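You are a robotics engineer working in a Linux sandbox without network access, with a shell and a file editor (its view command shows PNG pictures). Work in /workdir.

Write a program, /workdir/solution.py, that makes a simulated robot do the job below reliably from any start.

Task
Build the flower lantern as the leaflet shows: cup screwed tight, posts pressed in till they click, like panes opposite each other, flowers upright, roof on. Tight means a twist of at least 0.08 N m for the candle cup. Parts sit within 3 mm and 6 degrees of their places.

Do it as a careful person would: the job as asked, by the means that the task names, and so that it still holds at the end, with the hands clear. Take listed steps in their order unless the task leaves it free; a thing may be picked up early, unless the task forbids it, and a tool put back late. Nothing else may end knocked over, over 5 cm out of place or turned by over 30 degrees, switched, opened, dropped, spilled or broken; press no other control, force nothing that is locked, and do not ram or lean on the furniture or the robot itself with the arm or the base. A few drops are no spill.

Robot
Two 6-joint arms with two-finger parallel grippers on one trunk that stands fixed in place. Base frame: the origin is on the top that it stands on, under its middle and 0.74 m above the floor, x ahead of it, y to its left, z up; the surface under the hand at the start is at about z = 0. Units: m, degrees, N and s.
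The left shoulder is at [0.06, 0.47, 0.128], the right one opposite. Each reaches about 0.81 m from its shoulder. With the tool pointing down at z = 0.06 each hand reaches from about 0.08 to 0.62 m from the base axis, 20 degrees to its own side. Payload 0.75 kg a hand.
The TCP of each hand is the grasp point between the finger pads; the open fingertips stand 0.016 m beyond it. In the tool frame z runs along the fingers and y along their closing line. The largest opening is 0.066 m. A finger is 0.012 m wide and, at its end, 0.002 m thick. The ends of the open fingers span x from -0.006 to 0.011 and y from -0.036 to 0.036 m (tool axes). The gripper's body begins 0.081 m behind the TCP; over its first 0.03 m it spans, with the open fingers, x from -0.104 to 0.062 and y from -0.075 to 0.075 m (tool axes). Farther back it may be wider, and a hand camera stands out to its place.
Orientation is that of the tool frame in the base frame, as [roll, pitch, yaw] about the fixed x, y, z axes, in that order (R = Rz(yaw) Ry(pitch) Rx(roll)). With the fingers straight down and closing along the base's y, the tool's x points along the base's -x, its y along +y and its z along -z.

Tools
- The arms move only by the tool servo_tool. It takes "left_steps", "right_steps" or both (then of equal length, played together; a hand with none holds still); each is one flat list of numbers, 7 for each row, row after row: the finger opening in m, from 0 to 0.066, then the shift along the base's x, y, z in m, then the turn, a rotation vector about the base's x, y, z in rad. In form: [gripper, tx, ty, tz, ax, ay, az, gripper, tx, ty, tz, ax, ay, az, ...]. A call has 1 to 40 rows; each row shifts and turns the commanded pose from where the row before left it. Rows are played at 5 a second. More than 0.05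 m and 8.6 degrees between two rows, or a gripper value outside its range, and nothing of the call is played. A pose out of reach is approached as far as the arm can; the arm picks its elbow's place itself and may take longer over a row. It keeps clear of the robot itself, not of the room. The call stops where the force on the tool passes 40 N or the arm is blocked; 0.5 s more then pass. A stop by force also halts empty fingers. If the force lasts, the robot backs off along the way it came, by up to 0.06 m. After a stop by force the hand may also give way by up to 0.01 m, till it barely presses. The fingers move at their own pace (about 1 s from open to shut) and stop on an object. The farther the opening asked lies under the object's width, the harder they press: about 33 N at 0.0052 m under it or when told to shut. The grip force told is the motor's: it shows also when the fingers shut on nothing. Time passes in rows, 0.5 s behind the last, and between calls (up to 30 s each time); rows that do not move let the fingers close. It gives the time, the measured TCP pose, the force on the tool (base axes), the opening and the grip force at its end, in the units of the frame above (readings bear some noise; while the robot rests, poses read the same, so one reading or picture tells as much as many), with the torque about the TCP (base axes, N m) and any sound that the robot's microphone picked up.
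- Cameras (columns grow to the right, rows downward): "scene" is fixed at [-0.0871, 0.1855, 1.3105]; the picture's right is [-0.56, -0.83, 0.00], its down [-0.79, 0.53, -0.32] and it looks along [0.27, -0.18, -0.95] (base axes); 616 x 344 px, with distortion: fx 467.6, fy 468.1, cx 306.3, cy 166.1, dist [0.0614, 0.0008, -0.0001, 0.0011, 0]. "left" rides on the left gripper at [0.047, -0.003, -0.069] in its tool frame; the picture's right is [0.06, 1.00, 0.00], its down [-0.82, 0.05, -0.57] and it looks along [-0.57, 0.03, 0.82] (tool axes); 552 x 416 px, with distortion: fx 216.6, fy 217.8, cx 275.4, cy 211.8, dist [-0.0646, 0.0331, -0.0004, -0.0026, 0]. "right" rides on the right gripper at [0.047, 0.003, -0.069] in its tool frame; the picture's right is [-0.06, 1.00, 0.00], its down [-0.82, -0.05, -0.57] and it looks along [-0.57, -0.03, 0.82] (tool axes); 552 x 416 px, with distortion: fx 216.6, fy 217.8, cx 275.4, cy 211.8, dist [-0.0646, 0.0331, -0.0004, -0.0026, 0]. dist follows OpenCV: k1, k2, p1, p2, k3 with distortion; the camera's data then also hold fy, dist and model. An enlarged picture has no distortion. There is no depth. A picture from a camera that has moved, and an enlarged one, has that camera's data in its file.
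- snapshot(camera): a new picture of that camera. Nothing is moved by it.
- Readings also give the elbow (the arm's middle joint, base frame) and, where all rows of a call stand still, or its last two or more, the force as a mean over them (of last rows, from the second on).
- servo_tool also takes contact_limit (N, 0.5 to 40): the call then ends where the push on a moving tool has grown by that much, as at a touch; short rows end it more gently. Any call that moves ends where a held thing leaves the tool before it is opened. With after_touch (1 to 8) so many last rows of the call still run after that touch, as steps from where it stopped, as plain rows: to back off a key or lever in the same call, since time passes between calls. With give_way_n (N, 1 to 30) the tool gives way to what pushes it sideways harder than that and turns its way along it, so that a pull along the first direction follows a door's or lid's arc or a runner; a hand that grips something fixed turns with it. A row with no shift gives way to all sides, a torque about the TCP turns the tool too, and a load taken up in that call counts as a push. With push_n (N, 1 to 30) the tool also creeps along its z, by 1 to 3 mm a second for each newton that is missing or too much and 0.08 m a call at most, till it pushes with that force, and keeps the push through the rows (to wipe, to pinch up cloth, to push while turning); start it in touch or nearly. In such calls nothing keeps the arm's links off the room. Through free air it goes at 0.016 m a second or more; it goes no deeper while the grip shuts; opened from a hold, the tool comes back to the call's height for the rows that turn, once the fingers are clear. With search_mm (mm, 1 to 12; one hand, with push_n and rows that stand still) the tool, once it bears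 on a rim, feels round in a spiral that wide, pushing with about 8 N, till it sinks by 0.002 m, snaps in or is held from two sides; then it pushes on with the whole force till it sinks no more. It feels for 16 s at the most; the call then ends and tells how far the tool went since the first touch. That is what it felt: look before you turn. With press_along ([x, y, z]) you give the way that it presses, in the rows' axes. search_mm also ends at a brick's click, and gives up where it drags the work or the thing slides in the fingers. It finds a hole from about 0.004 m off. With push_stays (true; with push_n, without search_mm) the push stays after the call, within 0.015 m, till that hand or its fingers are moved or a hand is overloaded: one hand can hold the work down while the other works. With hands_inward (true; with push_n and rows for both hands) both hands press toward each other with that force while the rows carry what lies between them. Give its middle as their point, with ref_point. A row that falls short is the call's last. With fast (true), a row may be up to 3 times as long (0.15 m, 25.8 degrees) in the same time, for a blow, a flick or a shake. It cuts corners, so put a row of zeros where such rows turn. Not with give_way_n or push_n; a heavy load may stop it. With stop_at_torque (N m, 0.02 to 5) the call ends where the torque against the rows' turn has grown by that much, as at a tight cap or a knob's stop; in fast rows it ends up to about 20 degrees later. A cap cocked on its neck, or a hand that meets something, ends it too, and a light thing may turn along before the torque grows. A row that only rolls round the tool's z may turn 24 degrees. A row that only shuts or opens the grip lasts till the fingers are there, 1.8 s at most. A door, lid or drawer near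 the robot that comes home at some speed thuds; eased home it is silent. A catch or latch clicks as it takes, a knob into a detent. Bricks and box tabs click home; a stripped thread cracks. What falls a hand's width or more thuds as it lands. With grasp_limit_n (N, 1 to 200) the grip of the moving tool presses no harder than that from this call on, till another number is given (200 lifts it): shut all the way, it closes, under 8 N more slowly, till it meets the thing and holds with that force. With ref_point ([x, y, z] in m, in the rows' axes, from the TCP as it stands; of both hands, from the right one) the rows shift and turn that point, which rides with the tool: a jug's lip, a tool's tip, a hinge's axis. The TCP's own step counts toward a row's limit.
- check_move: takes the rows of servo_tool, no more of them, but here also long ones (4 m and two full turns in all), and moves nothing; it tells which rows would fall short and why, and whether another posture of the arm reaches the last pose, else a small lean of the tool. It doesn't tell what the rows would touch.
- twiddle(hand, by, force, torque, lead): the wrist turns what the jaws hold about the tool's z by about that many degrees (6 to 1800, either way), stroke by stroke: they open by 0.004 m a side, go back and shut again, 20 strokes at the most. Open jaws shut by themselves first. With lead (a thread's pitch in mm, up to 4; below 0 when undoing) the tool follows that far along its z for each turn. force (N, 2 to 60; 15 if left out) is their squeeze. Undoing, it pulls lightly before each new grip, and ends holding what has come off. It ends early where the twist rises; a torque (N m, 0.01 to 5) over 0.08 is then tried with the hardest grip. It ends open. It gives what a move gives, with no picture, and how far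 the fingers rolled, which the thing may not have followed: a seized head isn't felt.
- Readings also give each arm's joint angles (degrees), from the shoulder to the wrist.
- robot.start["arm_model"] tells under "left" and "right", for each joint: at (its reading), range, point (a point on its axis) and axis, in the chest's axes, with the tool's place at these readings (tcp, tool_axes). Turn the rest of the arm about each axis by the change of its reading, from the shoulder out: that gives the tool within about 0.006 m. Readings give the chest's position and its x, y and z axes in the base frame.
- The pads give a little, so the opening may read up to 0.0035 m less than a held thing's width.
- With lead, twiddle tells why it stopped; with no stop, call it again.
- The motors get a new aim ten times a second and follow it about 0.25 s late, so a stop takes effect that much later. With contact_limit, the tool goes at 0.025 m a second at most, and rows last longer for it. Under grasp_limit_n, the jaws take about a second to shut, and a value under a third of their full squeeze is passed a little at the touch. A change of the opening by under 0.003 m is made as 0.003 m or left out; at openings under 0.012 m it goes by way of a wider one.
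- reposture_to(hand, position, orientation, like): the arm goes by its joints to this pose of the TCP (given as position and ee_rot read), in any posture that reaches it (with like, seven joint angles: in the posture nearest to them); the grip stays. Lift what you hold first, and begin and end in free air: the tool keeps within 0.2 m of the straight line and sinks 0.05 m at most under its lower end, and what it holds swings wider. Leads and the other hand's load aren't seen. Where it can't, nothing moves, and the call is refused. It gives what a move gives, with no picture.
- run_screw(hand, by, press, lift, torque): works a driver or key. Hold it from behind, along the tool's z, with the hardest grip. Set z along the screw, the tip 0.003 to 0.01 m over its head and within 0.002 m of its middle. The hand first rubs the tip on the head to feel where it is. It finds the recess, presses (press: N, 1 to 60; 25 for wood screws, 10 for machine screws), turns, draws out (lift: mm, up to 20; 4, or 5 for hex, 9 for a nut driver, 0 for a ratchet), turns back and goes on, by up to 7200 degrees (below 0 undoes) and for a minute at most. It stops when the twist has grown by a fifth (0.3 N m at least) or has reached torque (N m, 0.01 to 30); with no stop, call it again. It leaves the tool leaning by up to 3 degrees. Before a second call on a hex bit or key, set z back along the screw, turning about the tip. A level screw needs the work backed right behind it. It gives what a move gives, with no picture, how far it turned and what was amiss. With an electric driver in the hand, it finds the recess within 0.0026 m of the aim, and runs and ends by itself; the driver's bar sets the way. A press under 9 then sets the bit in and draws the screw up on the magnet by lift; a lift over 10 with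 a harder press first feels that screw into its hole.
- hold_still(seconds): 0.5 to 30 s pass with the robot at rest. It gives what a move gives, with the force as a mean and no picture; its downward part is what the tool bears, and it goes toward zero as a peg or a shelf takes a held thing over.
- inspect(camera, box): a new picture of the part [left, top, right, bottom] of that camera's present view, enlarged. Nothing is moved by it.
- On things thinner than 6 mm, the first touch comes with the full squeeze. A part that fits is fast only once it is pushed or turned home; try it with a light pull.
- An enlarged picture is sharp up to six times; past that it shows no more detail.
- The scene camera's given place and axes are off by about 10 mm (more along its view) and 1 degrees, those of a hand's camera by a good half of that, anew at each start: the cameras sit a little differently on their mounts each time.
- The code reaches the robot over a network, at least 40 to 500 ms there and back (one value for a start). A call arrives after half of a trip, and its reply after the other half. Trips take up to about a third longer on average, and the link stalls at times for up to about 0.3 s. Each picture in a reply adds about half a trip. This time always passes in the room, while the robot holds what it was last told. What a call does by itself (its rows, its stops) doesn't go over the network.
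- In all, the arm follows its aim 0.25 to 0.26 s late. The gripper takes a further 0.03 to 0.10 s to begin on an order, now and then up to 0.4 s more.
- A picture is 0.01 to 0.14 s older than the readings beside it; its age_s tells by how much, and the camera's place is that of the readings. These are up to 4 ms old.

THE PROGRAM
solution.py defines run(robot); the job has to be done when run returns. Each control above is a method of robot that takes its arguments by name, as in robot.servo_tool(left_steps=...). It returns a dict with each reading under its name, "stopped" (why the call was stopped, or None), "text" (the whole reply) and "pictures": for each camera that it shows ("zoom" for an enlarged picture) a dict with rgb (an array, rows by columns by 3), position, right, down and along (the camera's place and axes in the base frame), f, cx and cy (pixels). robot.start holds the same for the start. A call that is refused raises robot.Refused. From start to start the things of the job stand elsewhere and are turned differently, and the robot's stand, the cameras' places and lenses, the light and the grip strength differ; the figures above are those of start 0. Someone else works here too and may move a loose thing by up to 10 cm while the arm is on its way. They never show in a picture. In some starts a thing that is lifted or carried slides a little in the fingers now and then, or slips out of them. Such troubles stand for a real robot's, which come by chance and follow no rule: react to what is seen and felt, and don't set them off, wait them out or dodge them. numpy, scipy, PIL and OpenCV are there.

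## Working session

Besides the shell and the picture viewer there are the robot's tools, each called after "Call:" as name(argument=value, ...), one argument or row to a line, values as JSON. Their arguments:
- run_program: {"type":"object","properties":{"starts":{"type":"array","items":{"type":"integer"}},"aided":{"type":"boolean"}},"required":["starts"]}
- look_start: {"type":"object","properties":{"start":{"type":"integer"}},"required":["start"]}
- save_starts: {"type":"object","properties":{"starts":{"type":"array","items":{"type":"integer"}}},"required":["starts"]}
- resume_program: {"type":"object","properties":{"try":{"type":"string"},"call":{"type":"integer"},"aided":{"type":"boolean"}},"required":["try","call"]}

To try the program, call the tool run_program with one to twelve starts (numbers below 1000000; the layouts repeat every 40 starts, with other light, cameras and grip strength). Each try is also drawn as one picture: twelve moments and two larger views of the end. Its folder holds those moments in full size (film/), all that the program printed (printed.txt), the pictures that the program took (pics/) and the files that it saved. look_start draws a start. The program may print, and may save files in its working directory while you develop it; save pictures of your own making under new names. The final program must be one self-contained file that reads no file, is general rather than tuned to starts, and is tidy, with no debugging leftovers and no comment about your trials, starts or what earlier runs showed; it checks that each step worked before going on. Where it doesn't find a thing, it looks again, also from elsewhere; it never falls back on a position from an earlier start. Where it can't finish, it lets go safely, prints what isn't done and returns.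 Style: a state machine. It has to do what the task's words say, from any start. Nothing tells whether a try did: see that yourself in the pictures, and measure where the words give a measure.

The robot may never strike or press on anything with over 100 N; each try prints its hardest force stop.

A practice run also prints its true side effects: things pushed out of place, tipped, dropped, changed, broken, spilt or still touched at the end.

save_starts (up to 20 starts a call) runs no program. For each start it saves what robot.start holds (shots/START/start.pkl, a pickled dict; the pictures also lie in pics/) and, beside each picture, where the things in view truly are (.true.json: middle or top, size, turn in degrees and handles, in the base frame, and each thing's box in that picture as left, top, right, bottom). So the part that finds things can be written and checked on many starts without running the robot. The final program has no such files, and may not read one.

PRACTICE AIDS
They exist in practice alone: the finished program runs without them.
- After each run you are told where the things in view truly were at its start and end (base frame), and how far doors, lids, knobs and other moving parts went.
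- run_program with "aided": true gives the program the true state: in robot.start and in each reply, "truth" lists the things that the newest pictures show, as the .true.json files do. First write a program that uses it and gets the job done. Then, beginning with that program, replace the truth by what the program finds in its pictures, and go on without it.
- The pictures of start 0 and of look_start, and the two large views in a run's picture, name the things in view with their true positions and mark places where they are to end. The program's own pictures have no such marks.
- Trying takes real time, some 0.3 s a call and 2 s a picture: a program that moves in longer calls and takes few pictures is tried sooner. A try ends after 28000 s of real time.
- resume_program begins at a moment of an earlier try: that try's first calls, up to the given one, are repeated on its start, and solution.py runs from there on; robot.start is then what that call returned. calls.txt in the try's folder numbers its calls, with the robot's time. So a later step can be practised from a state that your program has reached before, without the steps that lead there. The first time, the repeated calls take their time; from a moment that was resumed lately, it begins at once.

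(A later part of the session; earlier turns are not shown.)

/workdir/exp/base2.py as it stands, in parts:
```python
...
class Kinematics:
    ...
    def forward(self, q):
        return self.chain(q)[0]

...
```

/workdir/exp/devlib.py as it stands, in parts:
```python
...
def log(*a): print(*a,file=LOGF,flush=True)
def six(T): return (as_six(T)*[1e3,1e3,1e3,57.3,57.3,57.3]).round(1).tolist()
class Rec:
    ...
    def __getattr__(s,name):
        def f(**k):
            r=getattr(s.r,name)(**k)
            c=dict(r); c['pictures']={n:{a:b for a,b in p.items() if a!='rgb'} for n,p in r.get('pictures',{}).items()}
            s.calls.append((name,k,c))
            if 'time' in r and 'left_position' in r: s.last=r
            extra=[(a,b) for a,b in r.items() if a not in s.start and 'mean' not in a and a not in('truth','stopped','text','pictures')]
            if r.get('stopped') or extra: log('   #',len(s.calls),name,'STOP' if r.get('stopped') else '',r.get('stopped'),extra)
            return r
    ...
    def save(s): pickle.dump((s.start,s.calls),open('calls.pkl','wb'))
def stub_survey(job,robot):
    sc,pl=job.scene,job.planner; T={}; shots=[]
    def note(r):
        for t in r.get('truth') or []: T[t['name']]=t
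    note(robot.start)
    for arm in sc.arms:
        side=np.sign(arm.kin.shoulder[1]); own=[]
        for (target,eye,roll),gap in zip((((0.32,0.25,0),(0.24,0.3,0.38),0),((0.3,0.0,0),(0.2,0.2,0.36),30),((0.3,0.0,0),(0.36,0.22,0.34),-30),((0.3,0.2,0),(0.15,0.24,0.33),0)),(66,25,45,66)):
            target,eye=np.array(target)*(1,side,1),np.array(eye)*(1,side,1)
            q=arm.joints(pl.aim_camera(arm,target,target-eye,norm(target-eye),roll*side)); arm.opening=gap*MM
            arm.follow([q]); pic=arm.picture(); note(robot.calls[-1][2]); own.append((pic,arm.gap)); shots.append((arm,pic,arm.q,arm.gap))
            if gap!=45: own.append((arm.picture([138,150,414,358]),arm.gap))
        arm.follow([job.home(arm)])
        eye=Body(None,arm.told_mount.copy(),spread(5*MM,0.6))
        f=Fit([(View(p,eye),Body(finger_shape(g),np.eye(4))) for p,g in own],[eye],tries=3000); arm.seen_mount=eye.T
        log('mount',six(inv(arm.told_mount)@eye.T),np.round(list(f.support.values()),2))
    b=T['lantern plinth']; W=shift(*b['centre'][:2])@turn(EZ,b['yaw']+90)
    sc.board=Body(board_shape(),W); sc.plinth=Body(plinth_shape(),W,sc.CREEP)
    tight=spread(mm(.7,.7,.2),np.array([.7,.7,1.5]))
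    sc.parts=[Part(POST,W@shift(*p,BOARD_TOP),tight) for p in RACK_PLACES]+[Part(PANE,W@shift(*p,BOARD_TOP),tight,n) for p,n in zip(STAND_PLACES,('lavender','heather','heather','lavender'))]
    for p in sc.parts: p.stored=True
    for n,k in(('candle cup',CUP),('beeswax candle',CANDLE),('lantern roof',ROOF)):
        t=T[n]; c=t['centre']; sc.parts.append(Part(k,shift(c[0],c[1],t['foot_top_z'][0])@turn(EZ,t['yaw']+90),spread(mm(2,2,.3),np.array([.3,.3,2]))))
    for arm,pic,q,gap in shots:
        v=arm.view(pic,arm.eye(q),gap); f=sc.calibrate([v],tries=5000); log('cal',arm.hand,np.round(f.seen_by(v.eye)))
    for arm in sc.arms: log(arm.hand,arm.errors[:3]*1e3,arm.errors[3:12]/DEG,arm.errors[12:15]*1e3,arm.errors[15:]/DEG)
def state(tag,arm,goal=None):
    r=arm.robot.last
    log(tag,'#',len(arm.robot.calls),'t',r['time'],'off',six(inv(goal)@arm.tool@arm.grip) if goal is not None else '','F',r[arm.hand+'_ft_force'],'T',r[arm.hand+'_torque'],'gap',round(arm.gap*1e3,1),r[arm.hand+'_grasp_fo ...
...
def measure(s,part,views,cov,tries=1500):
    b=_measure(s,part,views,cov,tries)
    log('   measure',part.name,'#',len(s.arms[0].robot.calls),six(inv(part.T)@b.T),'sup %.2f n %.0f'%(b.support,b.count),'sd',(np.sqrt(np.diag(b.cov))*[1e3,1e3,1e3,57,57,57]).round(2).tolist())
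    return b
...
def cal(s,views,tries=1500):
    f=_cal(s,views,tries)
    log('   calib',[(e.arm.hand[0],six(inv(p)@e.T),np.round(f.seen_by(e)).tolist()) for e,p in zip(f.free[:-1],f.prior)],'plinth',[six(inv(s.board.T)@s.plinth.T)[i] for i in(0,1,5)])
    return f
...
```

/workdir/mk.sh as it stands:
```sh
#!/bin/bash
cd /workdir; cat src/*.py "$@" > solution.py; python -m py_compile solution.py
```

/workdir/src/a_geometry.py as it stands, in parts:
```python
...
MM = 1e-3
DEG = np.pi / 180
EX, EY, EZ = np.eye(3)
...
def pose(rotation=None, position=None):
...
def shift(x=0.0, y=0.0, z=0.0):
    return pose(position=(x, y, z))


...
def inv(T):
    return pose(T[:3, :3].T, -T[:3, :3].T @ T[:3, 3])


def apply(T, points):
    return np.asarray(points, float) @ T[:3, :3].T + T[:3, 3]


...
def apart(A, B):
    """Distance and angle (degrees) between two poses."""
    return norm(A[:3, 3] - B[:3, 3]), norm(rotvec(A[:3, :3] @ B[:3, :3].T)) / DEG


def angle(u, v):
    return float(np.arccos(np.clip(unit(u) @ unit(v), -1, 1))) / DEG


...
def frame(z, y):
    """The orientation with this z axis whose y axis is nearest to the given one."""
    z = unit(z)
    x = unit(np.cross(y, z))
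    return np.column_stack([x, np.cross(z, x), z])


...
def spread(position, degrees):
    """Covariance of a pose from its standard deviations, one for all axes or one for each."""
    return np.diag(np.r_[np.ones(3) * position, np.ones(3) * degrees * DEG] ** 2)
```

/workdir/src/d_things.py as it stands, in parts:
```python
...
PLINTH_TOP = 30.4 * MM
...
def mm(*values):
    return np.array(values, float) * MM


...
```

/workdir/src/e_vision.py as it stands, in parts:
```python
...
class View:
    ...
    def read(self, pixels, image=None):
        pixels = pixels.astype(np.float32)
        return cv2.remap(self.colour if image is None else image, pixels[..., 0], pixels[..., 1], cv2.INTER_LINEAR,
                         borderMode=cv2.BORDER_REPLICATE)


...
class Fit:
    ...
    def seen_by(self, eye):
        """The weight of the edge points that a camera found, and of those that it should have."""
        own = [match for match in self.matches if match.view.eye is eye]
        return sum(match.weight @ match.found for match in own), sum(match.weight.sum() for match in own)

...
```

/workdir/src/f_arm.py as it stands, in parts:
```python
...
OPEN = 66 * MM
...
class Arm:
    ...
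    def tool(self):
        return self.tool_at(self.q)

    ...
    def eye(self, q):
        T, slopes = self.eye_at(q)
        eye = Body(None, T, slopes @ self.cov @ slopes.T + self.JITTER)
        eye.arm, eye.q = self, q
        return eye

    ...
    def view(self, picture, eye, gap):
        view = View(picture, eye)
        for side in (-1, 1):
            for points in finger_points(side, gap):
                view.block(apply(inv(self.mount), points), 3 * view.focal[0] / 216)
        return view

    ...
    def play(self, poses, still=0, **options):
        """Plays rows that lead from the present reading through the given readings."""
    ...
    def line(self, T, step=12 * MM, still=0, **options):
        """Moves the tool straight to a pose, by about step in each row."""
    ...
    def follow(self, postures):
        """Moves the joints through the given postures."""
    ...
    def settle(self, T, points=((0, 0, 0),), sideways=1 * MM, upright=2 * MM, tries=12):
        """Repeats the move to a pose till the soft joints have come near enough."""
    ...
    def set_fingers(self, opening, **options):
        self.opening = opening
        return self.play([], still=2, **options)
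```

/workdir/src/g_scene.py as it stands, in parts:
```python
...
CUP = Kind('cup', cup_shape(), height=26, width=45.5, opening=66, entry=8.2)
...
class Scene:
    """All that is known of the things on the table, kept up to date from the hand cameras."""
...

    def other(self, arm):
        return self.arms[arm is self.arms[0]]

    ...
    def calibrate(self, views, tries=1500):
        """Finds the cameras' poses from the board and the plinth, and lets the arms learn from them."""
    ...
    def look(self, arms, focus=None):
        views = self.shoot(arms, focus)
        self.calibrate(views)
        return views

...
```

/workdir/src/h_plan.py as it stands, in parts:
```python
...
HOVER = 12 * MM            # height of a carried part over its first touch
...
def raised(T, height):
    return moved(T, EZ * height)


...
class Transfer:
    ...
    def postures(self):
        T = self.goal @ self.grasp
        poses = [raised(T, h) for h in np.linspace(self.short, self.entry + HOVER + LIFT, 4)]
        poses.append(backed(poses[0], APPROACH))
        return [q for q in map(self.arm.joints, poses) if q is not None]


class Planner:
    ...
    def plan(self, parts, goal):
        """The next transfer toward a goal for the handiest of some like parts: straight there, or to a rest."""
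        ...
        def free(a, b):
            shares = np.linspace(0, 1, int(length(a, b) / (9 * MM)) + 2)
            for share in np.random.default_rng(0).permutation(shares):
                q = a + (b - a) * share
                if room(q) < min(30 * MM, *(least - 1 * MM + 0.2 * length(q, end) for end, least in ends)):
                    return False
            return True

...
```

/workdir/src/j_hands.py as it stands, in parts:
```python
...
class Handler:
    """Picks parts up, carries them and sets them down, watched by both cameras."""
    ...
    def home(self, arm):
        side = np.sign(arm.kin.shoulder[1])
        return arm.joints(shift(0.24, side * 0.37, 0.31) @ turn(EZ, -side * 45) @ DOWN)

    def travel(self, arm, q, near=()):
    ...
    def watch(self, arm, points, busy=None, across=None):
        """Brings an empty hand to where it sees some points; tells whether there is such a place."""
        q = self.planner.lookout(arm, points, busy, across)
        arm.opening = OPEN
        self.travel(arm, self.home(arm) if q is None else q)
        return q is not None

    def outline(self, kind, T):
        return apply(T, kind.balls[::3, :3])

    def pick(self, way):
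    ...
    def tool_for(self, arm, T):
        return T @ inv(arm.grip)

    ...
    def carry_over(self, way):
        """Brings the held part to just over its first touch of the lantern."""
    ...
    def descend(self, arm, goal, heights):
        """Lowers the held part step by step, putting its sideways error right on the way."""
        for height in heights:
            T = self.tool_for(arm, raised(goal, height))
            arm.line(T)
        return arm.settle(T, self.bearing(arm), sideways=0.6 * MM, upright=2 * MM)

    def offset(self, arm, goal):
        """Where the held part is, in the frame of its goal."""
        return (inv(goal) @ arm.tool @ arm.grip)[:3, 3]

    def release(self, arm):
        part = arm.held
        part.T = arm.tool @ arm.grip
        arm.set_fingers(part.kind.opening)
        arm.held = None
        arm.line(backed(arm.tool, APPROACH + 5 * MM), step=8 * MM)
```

```bash
cd /workdir && python - <<'E'
import re
s=open('exp/devlib.py').read()
s=s.replace("""extra=[(a,b) for a,b in r.items() if a not in s.start and 'mean' not in a and a not in('truth','stopped','text','pictures')]""","""extra=[(a,b) for a,b in r.items() if a in('heard','fingers rolled','strokes') or 'reach' in a or 'short' in a]""")
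s=s.replace("""log('   #',len(s.calls),name,'STOP' if r.get('stopped') else '',r.get('stopped'),extra)""","""log('   #',len(s.calls),name,'STOP '+str(r.get('stopped'))[:90] if r.get('stopped') else '',str(extra)[:150])""")
s=s.replace("""log('   calib',[(e.arm.hand[0],six(inv(p)@e.T),np.round(f.seen_by(e)).tolist()) for e,p in zip(f.free[:-1],f.prior)],'plinth',[six(inv(s.board.T)@s.plinth.T)[i] for i in(0,1,5)])""",
"""log('   calib',*['%s %.1f/%.1f %d/%d'%(e.arm.hand[0],apart(p,e.T)[0]*1e3,apart(p,e.T)[1],*f.seen_by(e)) for e,p in zip(f.free[:-1],f.prior)],'pl %.2f'%f.support[s.plinth],[six(inv(s.board.T)@s.plinth.T)[i] for i in(0,1,5)])""")
s=s.replace(""",'sd',(np.sqrt(np.diag(b.cov))*[1e3,1e3,1e3,57,57,57]).round(2).tolist())""",""",'sd %.2f'%(np.sqrt(np.linalg.eigvalsh(b.cov[:3,:3])[-1])*1e3))""")
s=s.replace("""; log('cal',arm.hand,np.round(f.seen_by(v.eye)))""","")
s=s.replace("""    for arm in sc.arms: log(arm.hand,arm.errors""","""    for arm in sc.arms: arm.sightings=[]
    for arm,pic,q,gap in shots: sc.calibrate([arm.view(pic,arm.eye(q),gap)])
    for arm in sc.arms: log(arm.hand,arm.errors""")
open('exp/devlib.py','w').write(s)
s=open('src/g_scene.py').read()
s=s.replace("""    def other(self, arm):""","""    def jolt(self):
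        \"\"\"Notes that the plinth, which lies loose, may have been pushed.\"\"\"
        self.plinth.cov = spread(mm(3, 3, 0.02), np.array([0.01, 0.01, 4]))

    def other(self, arm):""")
open('src/g_scene.py','w').write(s)
E
cat > exp/e11.py <<'E'
def go(robot):
    job=Handler(Scene(robot)); sc,pl=job.scene,job.planner
    stub_survey(job,robot)
    def begin(name,seat):
        goal=sc.plinth.T@seat
        way,direct=pl.plan([p for p in sc.parts if p.name==name and p.seat is None],goal)
        arm=way.arm; log('==',name,arm.hand,direct,round(way.cost,1),round(angle(way.grasp[:3,2],-EZ)))
        other=sc.other(arm)
        job.travel(other,job.home(other))
        job.pick(way); state('picked',arm)
        job.watch(other,job.outline(way.part.kind,raised(way.goal,way.entry+HOVER)),way.postures()+[arm.q])
        job.carry_over(way); state('hover',arm,way.goal)
        return way,arm,other
    way,arm,other=begin('cup',shift(z=PLINTH_TOP))
    def jstep(dq,n=1,**k):
        return arm.play([arm.kin.forward(arm.q+np.array(dq)*DEG*i/n) for i in range(1,n+1)],**k)
    arm.line(raised(arm.tool,15*MM))
    for j in range(6):
        q0=arm.q.copy(); out=[]
        for s in [1]*10+[-1]*14+[1]*4:
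            jstep(np.eye(6)[j]*0.2*s); out.append((arm.q-q0)/DEG)
        out=np.array(out); log('J',j,out[:,j].round(2).tolist(),'others',np.ptp(np.delete(out,j,1),axis=0).round(2))
    job.descend(arm,way.goal,mm(16,13,11)); state('near',arm,way.goal)
    for h in(8,6,4,2,0,-2):
        arm.line(job.tool_for(arm,raised(way.goal,h*MM))); state(f'h{h}',arm,way.goal)
        if job.offset(arm,way.goal)[2]<4*MM and arm.force[2]>6: break
    focus=job.outline(CUP,raised(way.goal,4*MM)); cup=way.part
    def cupat(tag):
        sc.jolt(); v=sc.look([arm,other],focus); b=sc.measure(cup,v,spread(2*MM,2)); cup.T=b.T
        if arm.held: arm.grip=inv(arm.tool)@b.T
        log(tag,'cup at',six(inv(sc.plinth.T@shift(z=PLINTH_TOP))@b.T),'tool',six(inv(sc.plinth.T@shift(z=PLINTH_TOP)@way.grasp)@arm.tool)[:3],'q6',round(arm.q[5]/DEG))
    cupat('on')
    for rep in range(3):
        arm.set_fingers(OPEN); arm.held=None; cupat('free')
        arm.follow([np.r_[arm.q[:5],-165*DEG]])
        S=sc.plinth.T@shift(z=PLINTH_TOP+job.offset(arm,sc.plinth.T)[2]*0)
        T=pose(frame(-EZ,arm.tool[:3,1]),apply(cup.T,EZ*23*MM))
        log('settle',arm.settle(T,sideways=0.7*MM)); arm.set_fingers(0); arm.held=cup; arm.grip=inv(arm.tool)@cup.T; cupat('shut')
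        for k in range(3):
            q6=arm.q[5]
            r=jstep([0,0,0,0,0,105],35,stop_at_torque=0.12); state('rolled %.0f'%((arm.q[5]-q6)/DEG),arm); cupat('rolled')
            if r['stopped']: log(r['text'][-400:]); break
        if r['stopped']: break
    q6=arm.q[5]
    for k in range(6):
        jstep([0,0,0,0,0,2]); state('more %.1f'%((arm.q[5]-q6)/DEG),arm)
    cupat('more')
    job.release(arm); cupat('end')
E
./mk.sh exp/devlib.py exp/e11.py
```

```text
(no output)
```

Call:
run_program(
  starts=[3],
  aided=true,
)

```text
start 3: the program crashed; ended at 0 s after 0 calls; force stops 0; side effects: none; picture: runs/011_start3/film.png
truly, at the start (base frame, m): lantern plinth middle [0.313, 0.0, 0.025], turned -90.0 degrees; beeswax candle middle [0.02, 0.201, 0.032], turned 42.0 degrees; lavender pane middle [0.373, -0.155, 0.067], turned -90.0 degrees; heather pane middle [0.373, -0.28, 0.067], turned -90.0 degrees; heather pane middle [0.253, -0.155, 0.067], turned -90.0 degrees; lavender pane middle [0.253, -0.28, 0.067], turned -90.0 degrees; lantern roof middle [0.368, 0.18, 0.04], turned -90.0 degrees; candle cup middle [0.226, 0.151, 0.024], turned -144.0 degrees; grooved post middle [0.228, 0.305, 0.081], turned -90.0 degrees; grooved post middle [0.288, 0.305, 0.081], turned -90.0 degrees; grooved post middle [0.348, 0.305, 0.081], turned -90.0 degrees; grooved post middle [0.408, 0.305, 0.081], turned -90.0 degrees; flower lantern work board middle [0.313, 0.0, 0.014], turned -90.0 degrees; pink fluted bead middle [0.383, 0.45, 0.023], turned -90.0 degrees; flower lantern leaflet middle [0.566, 0.017, 0.133], turned -90.0 degrees; purple square bead middle [0.253, 0.45, 0.024], turned -42.0 degrees
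truly, at the end (base frame, m): lantern plinth middle [0.313, 0.0, 0.025], turned -90.0 degrees; beeswax candle middle [0.02, 0.201, 0.032], turned 42.0 degrees; lavender pane middle [0.373, -0.155, 0.067], turned -90.0 degrees; heather pane middle [0.373, -0.28, 0.067], turned -90.0 degrees; heather pane middle [0.253, -0.155, 0.067], turned -90.0 degrees; lavender pane middle [0.253, -0.28, 0.067], turned -90.0 degrees; lantern roof middle [0.368, 0.18, 0.04], turned -90.0 degrees; candle cup middle [0.226, 0.151, 0.024], turned -144.0 degrees; grooved post middle [0.228, 0.305, 0.081], turned -90.0 degrees; grooved post middle [0.288, 0.305, 0.081], turned -90.0 degrees; grooved post middle [0.348, 0.305, 0.081], turned -90.0 degrees; grooved post middle [0.408, 0.305, 0.081], turned -90.0 degrees; flower lantern work board middle [0.313, 0.0, 0.014], turned -90.0 degrees; pink fluted bead middle [0.383, 0.45, 0.023], turned -90.0 degrees; flower lantern leaflet middle [0.566, 0.017, 0.133], turned -90.0 degrees; purple square bead middle [0.253, 0.45, 0.024], turned -42.0 degrees
Traceback (most recent call last):
KeyError: 'run'
```

```bash
cd /workdir && grep -n "^def run" solution.py; wc -l solution.py; ls -la runs/011_start3; diff runs/011_start3/solution.py solution.py | head
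```

```text
1512 solution.py
total 928
drwxr-xr-x  4 agent agent   4096 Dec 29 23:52 .
drwxr-xr-x 14 agent agent   4096 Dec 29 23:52 ..
drwxr-xr-x  2 agent agent   4096 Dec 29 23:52 film
-rw-r--r--  1 agent agent 852067 Jan  1  1970 film.png
-rw-r--r--  1 agent agent      0 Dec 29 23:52 log.txt
drwxr-xr-x  2 agent agent   4096 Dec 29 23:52 pics
-rw-r--r--  1 agent agent    315 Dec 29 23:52 printed.txt
-rw-r--r--  1 agent agent  71160 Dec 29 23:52 solution.py
```

```bash
cd /workdir && cat >> exp/devlib.py <<'E'
def run(robot):
    robot=Rec(robot)
    try: go(robot)
    finally: robot.save()
E
./mk.sh exp/devlib.py exp/e11.py; grep -n "^def run" solution.py
```

```text
1465:def run(robot):
```

Call:
run_program(
  starts=[3],
  aided=true,
)

```text
start 3: the program ran to its end; ended at 266 s after 281 calls; force stops 0; side effects: none; picture: runs/012_start3/film.png
truly, at the start (base frame, m): lantern plinth middle [0.313, 0.0, 0.025], turned -90.0 degrees; beeswax candle middle [0.02, 0.201, 0.032], turned 42.0 degrees; lavender pane middle [0.373, -0.155, 0.067], turned -90.0 degrees; heather pane middle [0.373, -0.28, 0.067], turned -90.0 degrees; heather pane middle [0.253, -0.155, 0.067], turned -90.0 degrees; lavender pane middle [0.253, -0.28, 0.067], turned -90.0 degrees; lantern roof middle [0.368, 0.18, 0.04], turned -90.0 degrees; candle cup middle [0.226, 0.151, 0.024], turned -144.0 degrees; grooved post middle [0.228, 0.305, 0.081], turned -90.0 degrees; grooved post middle [0.288, 0.305, 0.081], turned -90.0 degrees; grooved post middle [0.348, 0.305, 0.081], turned -90.0 degrees; grooved post middle [0.408, 0.305, 0.081], turned -90.0 degrees; flower lantern work board middle [0.313, 0.0, 0.014], turned -90.0 degrees; pink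 fluted bead middle [0.383, 0.45, 0.023], turned -90.0 degrees; flower lantern leaflet middle [0.566, 0.017, 0.133], turned -90.0 degrees; purple square bead middle [0.253, 0.45, 0.024], turned -42.0 degrees
truly, at the end (base frame, m): lantern plinth middle [0.312, 0.001, 0.025], turned -88.0 degrees; beeswax candle middle [0.02, 0.201, 0.032], turned 42.0 degrees; lavender pane middle [0.373, -0.155, 0.067], turned -90.0 degrees; heather pane middle [0.373, -0.28, 0.067], turned -90.0 degrees; heather pane middle [0.253, -0.155, 0.067], turned -90.0 degrees; lavender pane middle [0.253, -0.28, 0.067], turned -90.0 degrees; lantern roof middle [0.368, 0.18, 0.04], turned -90.0 degrees; candle cup middle [0.312, 0.001, 0.047], turned -148.0 degrees; grooved post middle [0.228, 0.305, 0.081], turned -90.0 degrees; grooved post middle [0.288, 0.305, 0.081], turned -90.0 degrees; grooved post middle [0.348, 0.305, 0.081], turned -90.0 degrees; grooved post middle [0.408, 0.305, 0.081], turned -90.0 degrees; flower lantern work board middle [0.313, 0.0, 0.014], turned -90.0 degrees; flower lantern leaflet middle [0.566, 0.017, 0.133], turned -90.0 degrees
```

```bash
cd /workdir && sed -n '/^left/,$p' runs/012_start3/log.txt | grep -v "measure" | cut -c1-250
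```

```text
left [ 3.75 -2.97 -0.56] [ 0.03  0.1  -0.91  0.1  -0.03  0.33 -3.01  0.54  0.06] [0.21 0.05 0.25] [-0.04  0.02 -0.01]
right [-3.38 -3.5  -1.94] [ 0.04 -0.24 -0.75 -0.08 -0.13  0.33  2.37 -1.33  4.44] [ 0.44 -0.17 -0.18] [-0.06  0.11  0.05]
== cup left True 0.8 0
   calib l 0.9/0.1 139/151 pl 0.98 [-0.3, -0.3, 0.0]
picked # 32 t 65.0 off  F [0.8, -0.3, -5.9] T [-0.15, -0.11, -0.04] gap 44.8 32.1
   calib l 0.9/0.2 264/289 r 1.1/0.1 365/471 pl 0.82 [-0.3, 0.3, 0.1]
   calib l 0.5/0.0 241/262 r 0.2/0.0 378/472 pl 0.84 [-0.3, 0.4, 0.1]
hover # 47 t 82.6 off [-0.5, -0.6, 19.5, 0.1, -0.3, -0.2] F [4.8, -8.7, -3.2] T [0.06, -0.03, 0.02] gap 44.6 30.8
J 0 [0.02, 0.28, 0.53, 0.81, 0.93, 1.14, 1.34, 1.62, 1.77, 1.9, 1.95, 1.94, 1.78, 1.53, 1.37, 1.19, 0.92, 0.71, 0.57, 0.29, 0.1, -0.11, -0.36, -0.61, -0.6, -0.61, -0.38, -0.18] others [0.58 0.56 0.3  0.66 0.38]
J 1 [-0.01, -0.05, -0.04, -0.05, -0.04, -0.05, 0.03, 0.01, 0.33, 0.61, 0.69, 0.71, 0.66, 0.68, 0.65, 0.64, 0.62, 0.64, 0.58, 0.62, 0.19, 0.18, -0.14, -0.15, -0.19, -0.25, -0.27, -0.27] others [0.3  0.8  0.3  0.85 0.39]
J 2 [0.02, 0.12, 0.7, 0.57, 0.65, 0.96, 1.08, 1.42, 1.75, 2.25, 2.3, 1.95, 1.37, 1.31, 0.75, 0.77, 0.88, 0.81, 0.39, 0.55, 0.26, 0.04, -0.36, -0.76, -0.83, -0.45, -0.29, 0.14] others [0.05 0.34 0.23 0.76 0.11]
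J 3 [-0.0, 0.21, 0.21, 0.5, 0.64, 0.92, 1.21, 1.21, 1.43, 1.64, 1.64, 1.58, 1.66, 1.58, 1.01, 1.01, 0.93, 0.29, 0.29, 0.29, -0.27, -0.34, -0.41, -0.49, -0.49, -0.42, -0.42, -0.05] others [0.07 0.18 0.45 0.67 0.28]
J 4 [0.02, 0.02, 0.25, 0.25, 0.85, 0.88, 1.37, 1.41, 1.92, 1.94, 1.95, 1.96, 1.43, 1.2, 1.22, 1.25, 0.17, 0.1, 0.07, 0.09, -0.29, -0.45, -0.44, -1.27, -0.92, -0.85, -0.79, -0.39] others [0.07 0.13 0.55 0.34 0.12]
J 5 [0.0, 0.29, 0.29, 0.29, 0.68, 1.02, 1.05, 1.54, 1.54, 2.04, 2.04, 1.84, 1.74, 1.53, 1.53, 1.33, 0.68, 0.68, 0.68, 0.65, 0.48, -0.13, -0.14, -0.13, -0.13, -0.23, -0.18, -0.18] others [0.07 0.12 0.28 0.32 0.42]
near # 227 t 229.0 off [-0.2, -0.4, 10.2, -0.1, -0.0, -0.1] F [6.8, -12.1, -1.8] T [0.14, 0.1, -0.05] gap 44.6 31.7
h8 # 228 t 229.8 off [-1.3, 0.5, 9.7, 0.1, 0.2, 0.4] F [1.0, -2.2, -3.5] T [-0.22, -0.02, -0.03] gap 44.6 31.8
h6 # 229 t 230.6 off [0.8, 0.3, 8.9, 0.2, -0.5, 0.2] F [4.6, -8.2, -0.8] T [0.13, 0.13, 0.0] gap 44.6 31.7
h4 # 230 t 231.3 off [0.9, -0.5, 8.5, -0.0, -0.5, -0.2] F [4.6, -6.2, 1.5] T [0.19, 0.04, 0.0] gap 44.6 31.0
h2 # 231 t 232.2 off [0.9, -0.5, 8.4, -0.1, -0.6, -0.2] F [1.4, -3.2, 5.5] T [0.24, 0.09, 0.0] gap 44.6 31.4
h0 # 232 t 232.9 off [0.9, -0.3, 8.1, -0.0, -0.7, -0.2] F [1.7, -2.7, 14.1] T [0.34, 0.19, 0.0] gap 44.6 31.3
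h-2 # 233 t 233.8 off [0.9, -0.3, 7.8, -0.0, -0.7, 0.0] F [-2.3, 4.0, 17.7] T [0.43, 0.1, -0.02] gap 44.6 30.9
   calib l 0.7/0.0 258/294 r 0.2/0.0 357/460 pl 0.82 [-0.3, 0.5, 0.1]
on cup at [0.3, -1.9, 8.0, -0.3, -0.0, -60.0] tool [1.5, -1.6, -9.1] q6 48
   calib l 0.5/0.0 231/277 r 0.2/0.0 335/426 pl 0.82 [-0.2, 0.4, 0.1]
free cup at [0.1, 0.1, 3.7, 0.2, 0.6, -59.9] tool [1.5, 0.2, 5.9] q6 48
settle False
   calib l 0.7/0.2 183/243 r 0.1/0.0 421/535 pl 0.74 [-0.2, 0.4, 0.1]
shut cup at [-0.0, 0.1, 3.5, 0.4, 0.6, -59.9] tool [-0.6, -0.8, -8.3] q6 -165
   # 261 servo_tool STOP stopped in row 4 (left hand): the torque grew by the amount asked; the commanded pose is n []
rolled 3 # 261 t 256.0 off  F [4.0, -5.3, 3.2] T [0.19, 0.1, 0.01] gap 44.3 31.7
   calib l 0.2/0.1 184/242 r 0.1/0.0 423/541 pl 0.74 [-0.4, 0.4, 0.7]
rolled cup at [-0.1, 0.0, 3.5, 0.2, 0.7, -57.3] tool [-0.4, -1.1, -8.2] q6 -162

right_grasp_force: 0.0
right_joint angles: [33.0, 21.0, 0.0, 75.4, 34.8, 86.0, -99.8]
right_elbow: [0.197, -0.381, 0.387]
left joints allow a turn about the tool's z of: [10.0, -330.0]
chest position: [0.0001, 0.0001, 0.1278]
chest axes: [[1.0, 0.0, 0.0], [0.0, 1.0, 0.0], [0.0, 0.0, 1.0]]
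more 1.1 # 266 t 257.6 off  F [-2.6, 3.6, -1.9] T [-0.22, -0.11, -0.09] gap 44.3 31.8
more 1.1 # 267 t 258.4 off  F [3.5, -3.9, 0.3] T [-0.02, 0.13, -0.39] gap 44.3 31.3
more 1.9 # 268 t 259.2 off  F [4.6, -6.2, 1.7] T [0.08, 0.15, -0.58] gap 44.5 31.5
more 4.3 # 269 t 260.0 off  F [5.0, -6.1, 1.4] T [0.15, 0.14, -0.55] gap 44.5 31.9
more 6.8 # 270 t 260.8 off  F [1.2, 0.5, -1.0] T [-0.27, 0.0, -0.46] gap 44.5 32.2
more 10.4 # 271 t 261.6 off  F [6.4, -9.0, 3.0] T [0.09, 0.18, -0.27] gap 44.1 30.9
   calib l 0.3/0.1 204/266 r 0.1/0.0 395/519 pl 0.73 [-1.1, 1.1, 2.4]
more cup at [-0.4, 0.5, 3.1, 0.2, 0.2, -48.8] tool [-1.3, -3.9, -8.2] q6 -151
   calib l 0.3/0.1 233/283 r 0.1/0.0 456/596 pl 0.75 [-1.1, 1.2, 2.5]
end cup at [-0.2, 0.1, 3.5, 0.3, 0.6, -48.9] tool [-0.9, -1.3, -43.8] q6 -150
```

```bash
cd /workdir && python - <<'E'
s=open('exp/e11.py').read()
a=s.index("    arm.line(raised(arm.tool,15*MM))"); b=s.index("    job.descend(")
s=s[:a]+s[b:]
s=s.replace("arm.follow([np.r_[arm.q[:5],-165*DEG]])","arm.follow([np.r_[arm.q[:5],-165*DEG*arm.kin.sense]])")
s=s.replace("jstep([0,0,0,0,0,105],35,stop_at_torque=0.12)","jstep([0,0,0,0,0,105*arm.kin.sense],35,stop_at_torque=0.12)")
s=s.replace("jstep([0,0,0,0,0,2])","jstep([0,0,0,0,0,2*arm.kin.sense])").replace("log(r['text'][-400:]); break","break").replace("for rep in range(3)","for rep in range(6)")
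s=s.replace("    for k in range(6):\n        jstep","    for k in range(8):\n        jstep")
open('exp/e11.py','w').write(s)
s=open('exp/devlib.py').read()
s=s.replace("""'STOP '+str(r.get('stopped'))[:90]""","""'STOP '+str(r.get('stopped'))[:200]""")
open('exp/devlib.py','w').write(s)
E
./mk.sh exp/devlib.py exp/e11.py
```

```text
(no output)
```

Call:
run_program(
  starts=[3],
  aided=true,
)

```text
start 3: the program ran to its end; ended at 315 s after 248 calls; force stops 0; side effects: none; picture: runs/013_start3/film.png
truly, at the start (base frame, m): lantern plinth middle [0.313, 0.0, 0.025], turned -90.0 degrees; beeswax candle middle [0.02, 0.201, 0.032], turned 42.0 degrees; lavender pane middle [0.373, -0.155, 0.067], turned -90.0 degrees; heather pane middle [0.373, -0.28, 0.067], turned -90.0 degrees; heather pane middle [0.253, -0.155, 0.067], turned -90.0 degrees; lavender pane middle [0.253, -0.28, 0.067], turned -90.0 degrees; lantern roof middle [0.368, 0.18, 0.04], turned -90.0 degrees; candle cup middle [0.226, 0.151, 0.024], turned -144.0 degrees; grooved post middle [0.228, 0.305, 0.081], turned -90.0 degrees; grooved post middle [0.288, 0.305, 0.081], turned -90.0 degrees; grooved post middle [0.348, 0.305, 0.081], turned -90.0 degrees; grooved post middle [0.408, 0.305, 0.081], turned -90.0 degrees; flower lantern work board middle [0.313, 0.0, 0.014], turned -90.0 degrees; pink fluted bead middle [0.383, 0.45, 0.023], turned -90.0 degrees; flower lantern leaflet middle [0.566, 0.017, 0.133], turned -90.0 degrees; purple square bead middle [0.253, 0.45, 0.024], turned -42.0 degrees
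truly, at the end (base frame, m): lantern plinth middle [0.305, 0.011, 0.025], turned 78.0 degrees; beeswax candle middle [0.02, 0.201, 0.032], turned 42.0 degrees; lavender pane middle [0.373, -0.155, 0.067], turned -90.0 degrees; heather pane middle [0.373, -0.28, 0.067], turned -90.0 degrees; heather pane middle [0.253, -0.155, 0.067], turned -90.0 degrees; lavender pane middle [0.253, -0.28, 0.067], turned -90.0 degrees; lantern roof middle [0.368, 0.18, 0.04], turned -90.0 degrees; candle cup middle [0.305, 0.011, 0.044], turned 19.0 degrees; grooved post middle [0.228, 0.305, 0.081], turned -90.0 degrees; grooved post middle [0.288, 0.305, 0.081], turned -90.0 degrees; grooved post middle [0.348, 0.305, 0.081], turned -90.0 degrees; grooved post middle [0.408, 0.305, 0.081], turned -90.0 degrees; flower lantern work board middle [0.313, 0.0, 0.014], turned -90.0 degrees; flower lantern leaflet middle [0.566, 0.017, 0.133], turned -90.0 degrees; purple square bead middle [0.253, 0.45, 0.024], turned -42.0 degrees; pink fluted bead middle [0.383, 0.45, 0.023], turned -90.0 degrees
```

```bash
cd /workdir && sed -n '/^hover/,$p' runs/013_start3/log.txt | grep -v "measure" | grep -v "calib" | cut -c1-250;  grep calib runs/013_start3/log.txt | tail -22 | sed 's/.*pl/pl/' | tr '\n' ';'
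```

```text
hover # 45 t 77.3 off [0.5, 0.3, 21.3, -0.1, -0.7, -0.1] F [1.2, -1.9, 1.9] T [0.07, 0.06, 0.03] gap 44.8 32.2
near # 57 t 88.7 off [0.4, 0.1, 11.7, 0.1, -0.1, -0.3] F [2.0, -4.7, -3.6] T [0.16, 0.17, 0.03] gap 44.8 31.9
h8 # 58 t 89.5 off [3.3, -0.4, 11.9, 0.0, -1.0, -0.1] F [5.8, -12.2, -1.8] T [0.19, 0.04, -0.03] gap 44.8 31.8
h6 # 59 t 90.3 off [1.1, -0.7, 11.6, -0.1, -0.4, -0.2] F [3.4, -5.3, -0.4] T [-0.09, 0.0, 0.01] gap 44.8 32.5
h4 # 60 t 91.1 off [-1.0, 0.8, 4.9, -0.1, -0.2, -0.0] F [4.7, -8.2, -0.6] T [0.15, 0.1, -0.03] gap 44.8 31.8
h2 # 61 t 91.9 off [-0.7, 0.9, 4.4, -0.1, -0.3, 0.1] F [2.3, -2.3, 0.0] T [0.12, 0.14, 0.01] gap 44.8 32.4
h0 # 62 t 92.7 off [-0.5, 0.6, 3.4, 0.2, -0.1, 0.2] F [-5.5, 10.0, -1.3] T [-0.25, -0.02, 0.02] gap 44.8 32.5
h-2 # 63 t 93.5 off [-0.5, 0.5, 3.4, 0.2, -0.0, 0.2] F [-4.7, 8.8, 5.6] T [0.07, 0.05, -0.02] gap 44.8 31.8
on cup at [-0.1, 0.1, 3.8, 0.6, 0.8, -59.6] tool [0.5, -0.2, -1.5] q6 2
free cup at [-0.1, 0.2, 3.7, 0.6, 0.6, -59.6] tool [0.1, -0.7, 1.5] q6 2
settle False
shut cup at [0.1, 0.3, 3.3, 1.0, -1.2, -59.6] tool [-1.1, -2.4, -5.7] q6 165
rolled -105 # 91 t 120.7 off  F [-6.2, 7.7, 1.3] T [0.1, -0.21, 0.05] gap 44.5 30.6
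rolled cup at [0.1, -0.2, 3.4, -1.7, -0.1, -164.2] tool [2.1, -0.5, -5.6] q6 59
rolled -106 # 96 t 129.1 off  F [-3.2, 3.7, 2.4] T [0.06, -0.49, 0.0] gap 44.6 32.5
rolled cup at [-0.1, 0.3, 3.0, 1.4, 0.8, 90.6] tool [-1.2, 2.7, -5.3] q6 -46
rolled -105 # 101 t 139.1 off  F [-3.3, 5.4, -0.1] T [0.24, -0.27, 0.02] gap 44.3 31.5
rolled cup at [-0.3, 0.3, 2.4, -1.1, 1.0, -12.3] tool [-3.6, -1.3, -3.7] q6 -152
free cup at [-0.1, 0.1, 2.5, 0.0, 0.8, -12.4] tool [-3.7, -1.0, -4.7] q6 -152
settle True
shut cup at [-0.1, 0.2, 2.5, -0.4, -0.4, -12.4] tool [-0.4, 0.5, -2.5] q6 167
rolled -106 # 121 t 164.4 off  F [-6.4, 9.4, -10.3] T [-0.18, -0.08, 0.03] gap 44.3 31.6
rolled cup at [-3.2, 3.3, 7.2, -2.9, 4.2, -117.1] tool [1.6, 2.3, -6.7] q6 61
rolled -106 # 126 t 172.7 off  F [-4.1, 7.3, -5.9] T [-0.22, -0.39, 0.07] gap 44.3 31.2
rolled cup at [-1.8, 2.6, 11.8, 9.0, -0.4, 137.9] tool [-0.6, 1.6, -11.6] q6 -45
rolled -105 # 131 t 181.1 off  F [-8.0, 13.0, -9.9] T [-0.16, -0.22, 0.07] gap 44.3 31.3
rolled cup at [-2.3, 2.7, 7.3, 2.0, 2.3, 33.0] tool [0.1, 2.1, -7.4] q6 -150
free cup at [-3.6, 2.5, 1.7, -0.5, 0.8, 33.0] tool [-0.6, -0.3, -11.1] q6 -151
settle False
shut cup at [-3.8, 2.9, 1.6, 0.1, -1.5, 33.1] tool [3.3, 2.4, -0.3] q6 168
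rolled -105 # 160 t 213.3 off  F [-4.2, 9.1, -0.1] T [-0.49, -0.29, 0.1] gap 44.3 32.6
rolled cup at [-4.3, 2.9, 1.7, -0.6, 1.1, -71.8] tool [4.1, 2.2, 0.0] q6 62
rolled -105 # 165 t 223.3 off  F [-5.8, 10.4, 0.0] T [-0.25, -0.71, 0.07] gap 44.3 31.9
rolled cup at [-4.8, 3.3, 2.5, -1.8, 2.1, -176.8] tool [4.0, 3.2, -0.8] q6 -43
rolled -105 # 170 t 234.4 off  F [-7.0, 10.9, -1.2] T [0.33, -0.24, 0.05] gap 44.3 31.6
rolled cup at [-6.5, 4.2, -1.4, -0.8, 1.2, 79.0] tool [4.3, 3.4, 0.7] q6 -148
free cup at [-5.7, 3.8, 1.0, 0.7, 0.7, 79.0] tool [3.5, 2.6, 0.4] q6 -149
settle True
shut cup at [-5.4, 3.9, 1.1, -0.5, -1.7, 79.0] tool [5.3, 4.4, -2.4] q6 166
rolled -106 # 191 t 260.6 off  F [-5.3, 10.9, -9.7] T [-0.28, -0.13, 0.04] gap 44.3 31.9
rolled cup at [-6.7, 7.3, 4.9, 0.1, 3.8, -25.6] tool [4.4, 6.4, -5.9] q6 60
rolled -104 # 196 t 270.2 off  F [-2.7, 5.5, -2.8] T [-0.39, -0.54, 0.22] gap 44.3 31.6
rolled cup at [-4.4, 7.5, 8.9, -7.5, 3.8, -128.9] tool [1.9, 6.4, -9.8] q6 -44
rolled -105 # 201 t 280.6 off  F [-3.9, 7.1, -6.1] T [0.17, -0.13, 0.25] gap 44.3 32.0
rolled cup at [-7.8, 8.3, 2.8, 10.1, 7.5, 126.4] tool [3.5, 7.5, -5.2] q6 -149
free cup at [-0.2, 0.2, 0.5, 1.2, 0.5, 127.5] tool [-3.6, -1.1, -5.8] q6 -151
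settle True
shut cup at [-0.3, 0.6, 0.1, -0.0, 0.4, 127.5] tool [0.3, 2.9, -0.2] q6 169
rolled 0 # 226 t 303.2 off  F [-2.3, 2.7, -3.5] T [-0.18, -0.3, 0.05] gap 44.3 32.0
rolled cup at [0.1, 0.5, 0.3, -1.3, -1.4, 127.5] tool [0.3, 2.8, -0.2] q6 169
more 0.1 # 231 t 304.7 off  F [1.5, -4.3, 2.6] T [0.19, -0.02, 0.31] gap 44.3 31.8
more 0.0 # 232 t 305.5 off  F [-0.1, -3.3, 2.4] T [0.2, -0.09, 0.63] gap 44.3 32.2
more -2.7 # 233 t 306.3 off  F [-0.5, -0.8, 0.5] T [0.03, -0.11, 0.53] gap 44.5 32.3
more -4.4 # 234 t 307.1 off  F [-1.7, 0.8, 0.1] T [0.07, -0.01, 0.5] gap 44.3 32.3
more -6.7 # 235 t 307.9 off  F [-1.9, 0.7, 0.7] T [0.06, -0.05, 0.46] gap 44.5 31.6
more -8.6 # 236 t 308.7 off  F [-0.5, 0.1, -0.8] T [0.05, -0.02, 0.55] gap 44.5 32.2
more -10.9 # 237 t 309.5 off  F [-1.1, 1.5, 0.5] T [-0.04, -0.11, 0.48] gap 44.5 31.9
more -12.8 # 238 t 310.3 off  F [-2.4, 0.6, -1.7] T [-0.14, -0.1, 0.54] gap 44.5 31.9
more cup at [-0.3, 0.6, 0.1, 0.3, 0.6, 125.3] tool [0.2, 3.0, -0.2] q6 156
end cup at [-0.3, 0.2, 0.5, 0.8, -0.5, 125.3] tool [0.2, 1.9, -37.1] q6 152
pl 0.86 [0.9, -0.1, 0.4];pl 0.76 [-2.1, 2.8, -1.6];pl 0.77 [-2.0, 2.6, -1.6];pl 0.86 [-2.0, 2.7, -1.5];pl 0.13 [-2.0, 2.7, -1.5];pl 0.11 [-2.0, 2.7, -1.5];pl 0.14 [-2.0, 2.7, -1.5];pl 0.12 [-2.0, 2.7, -1.5];pl 0.11 [-2.0, 2.7, -1.5];pl 0.11 [-2.0, 2.7, -1.5];pl 0.12 [-2.0, 2.7, -1.5];pl 0.10 [-2.0, 2.7, -1.5];pl 0.17 [-2.0, 2.7, -1.5];pl 0.15 [-2.0, 2.7, -1.5];pl 0.24 [-2.0, 2.7, -1.5];pl 0.11 [-2.0, 2.7, -1.5];pl 0.32 [-2.0, 2.7, -1.5];pl 0.78 [-8.9, 10.8, -2.2];pl 0.84 [-8.9, 10.8, -2.2];pl 0.84 [-8.9, 10.8, -2.2];pl 0.91 [-8.4, 11.4, -12.5];pl 0.89 [-8.4, 11.3, -12.5];
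```

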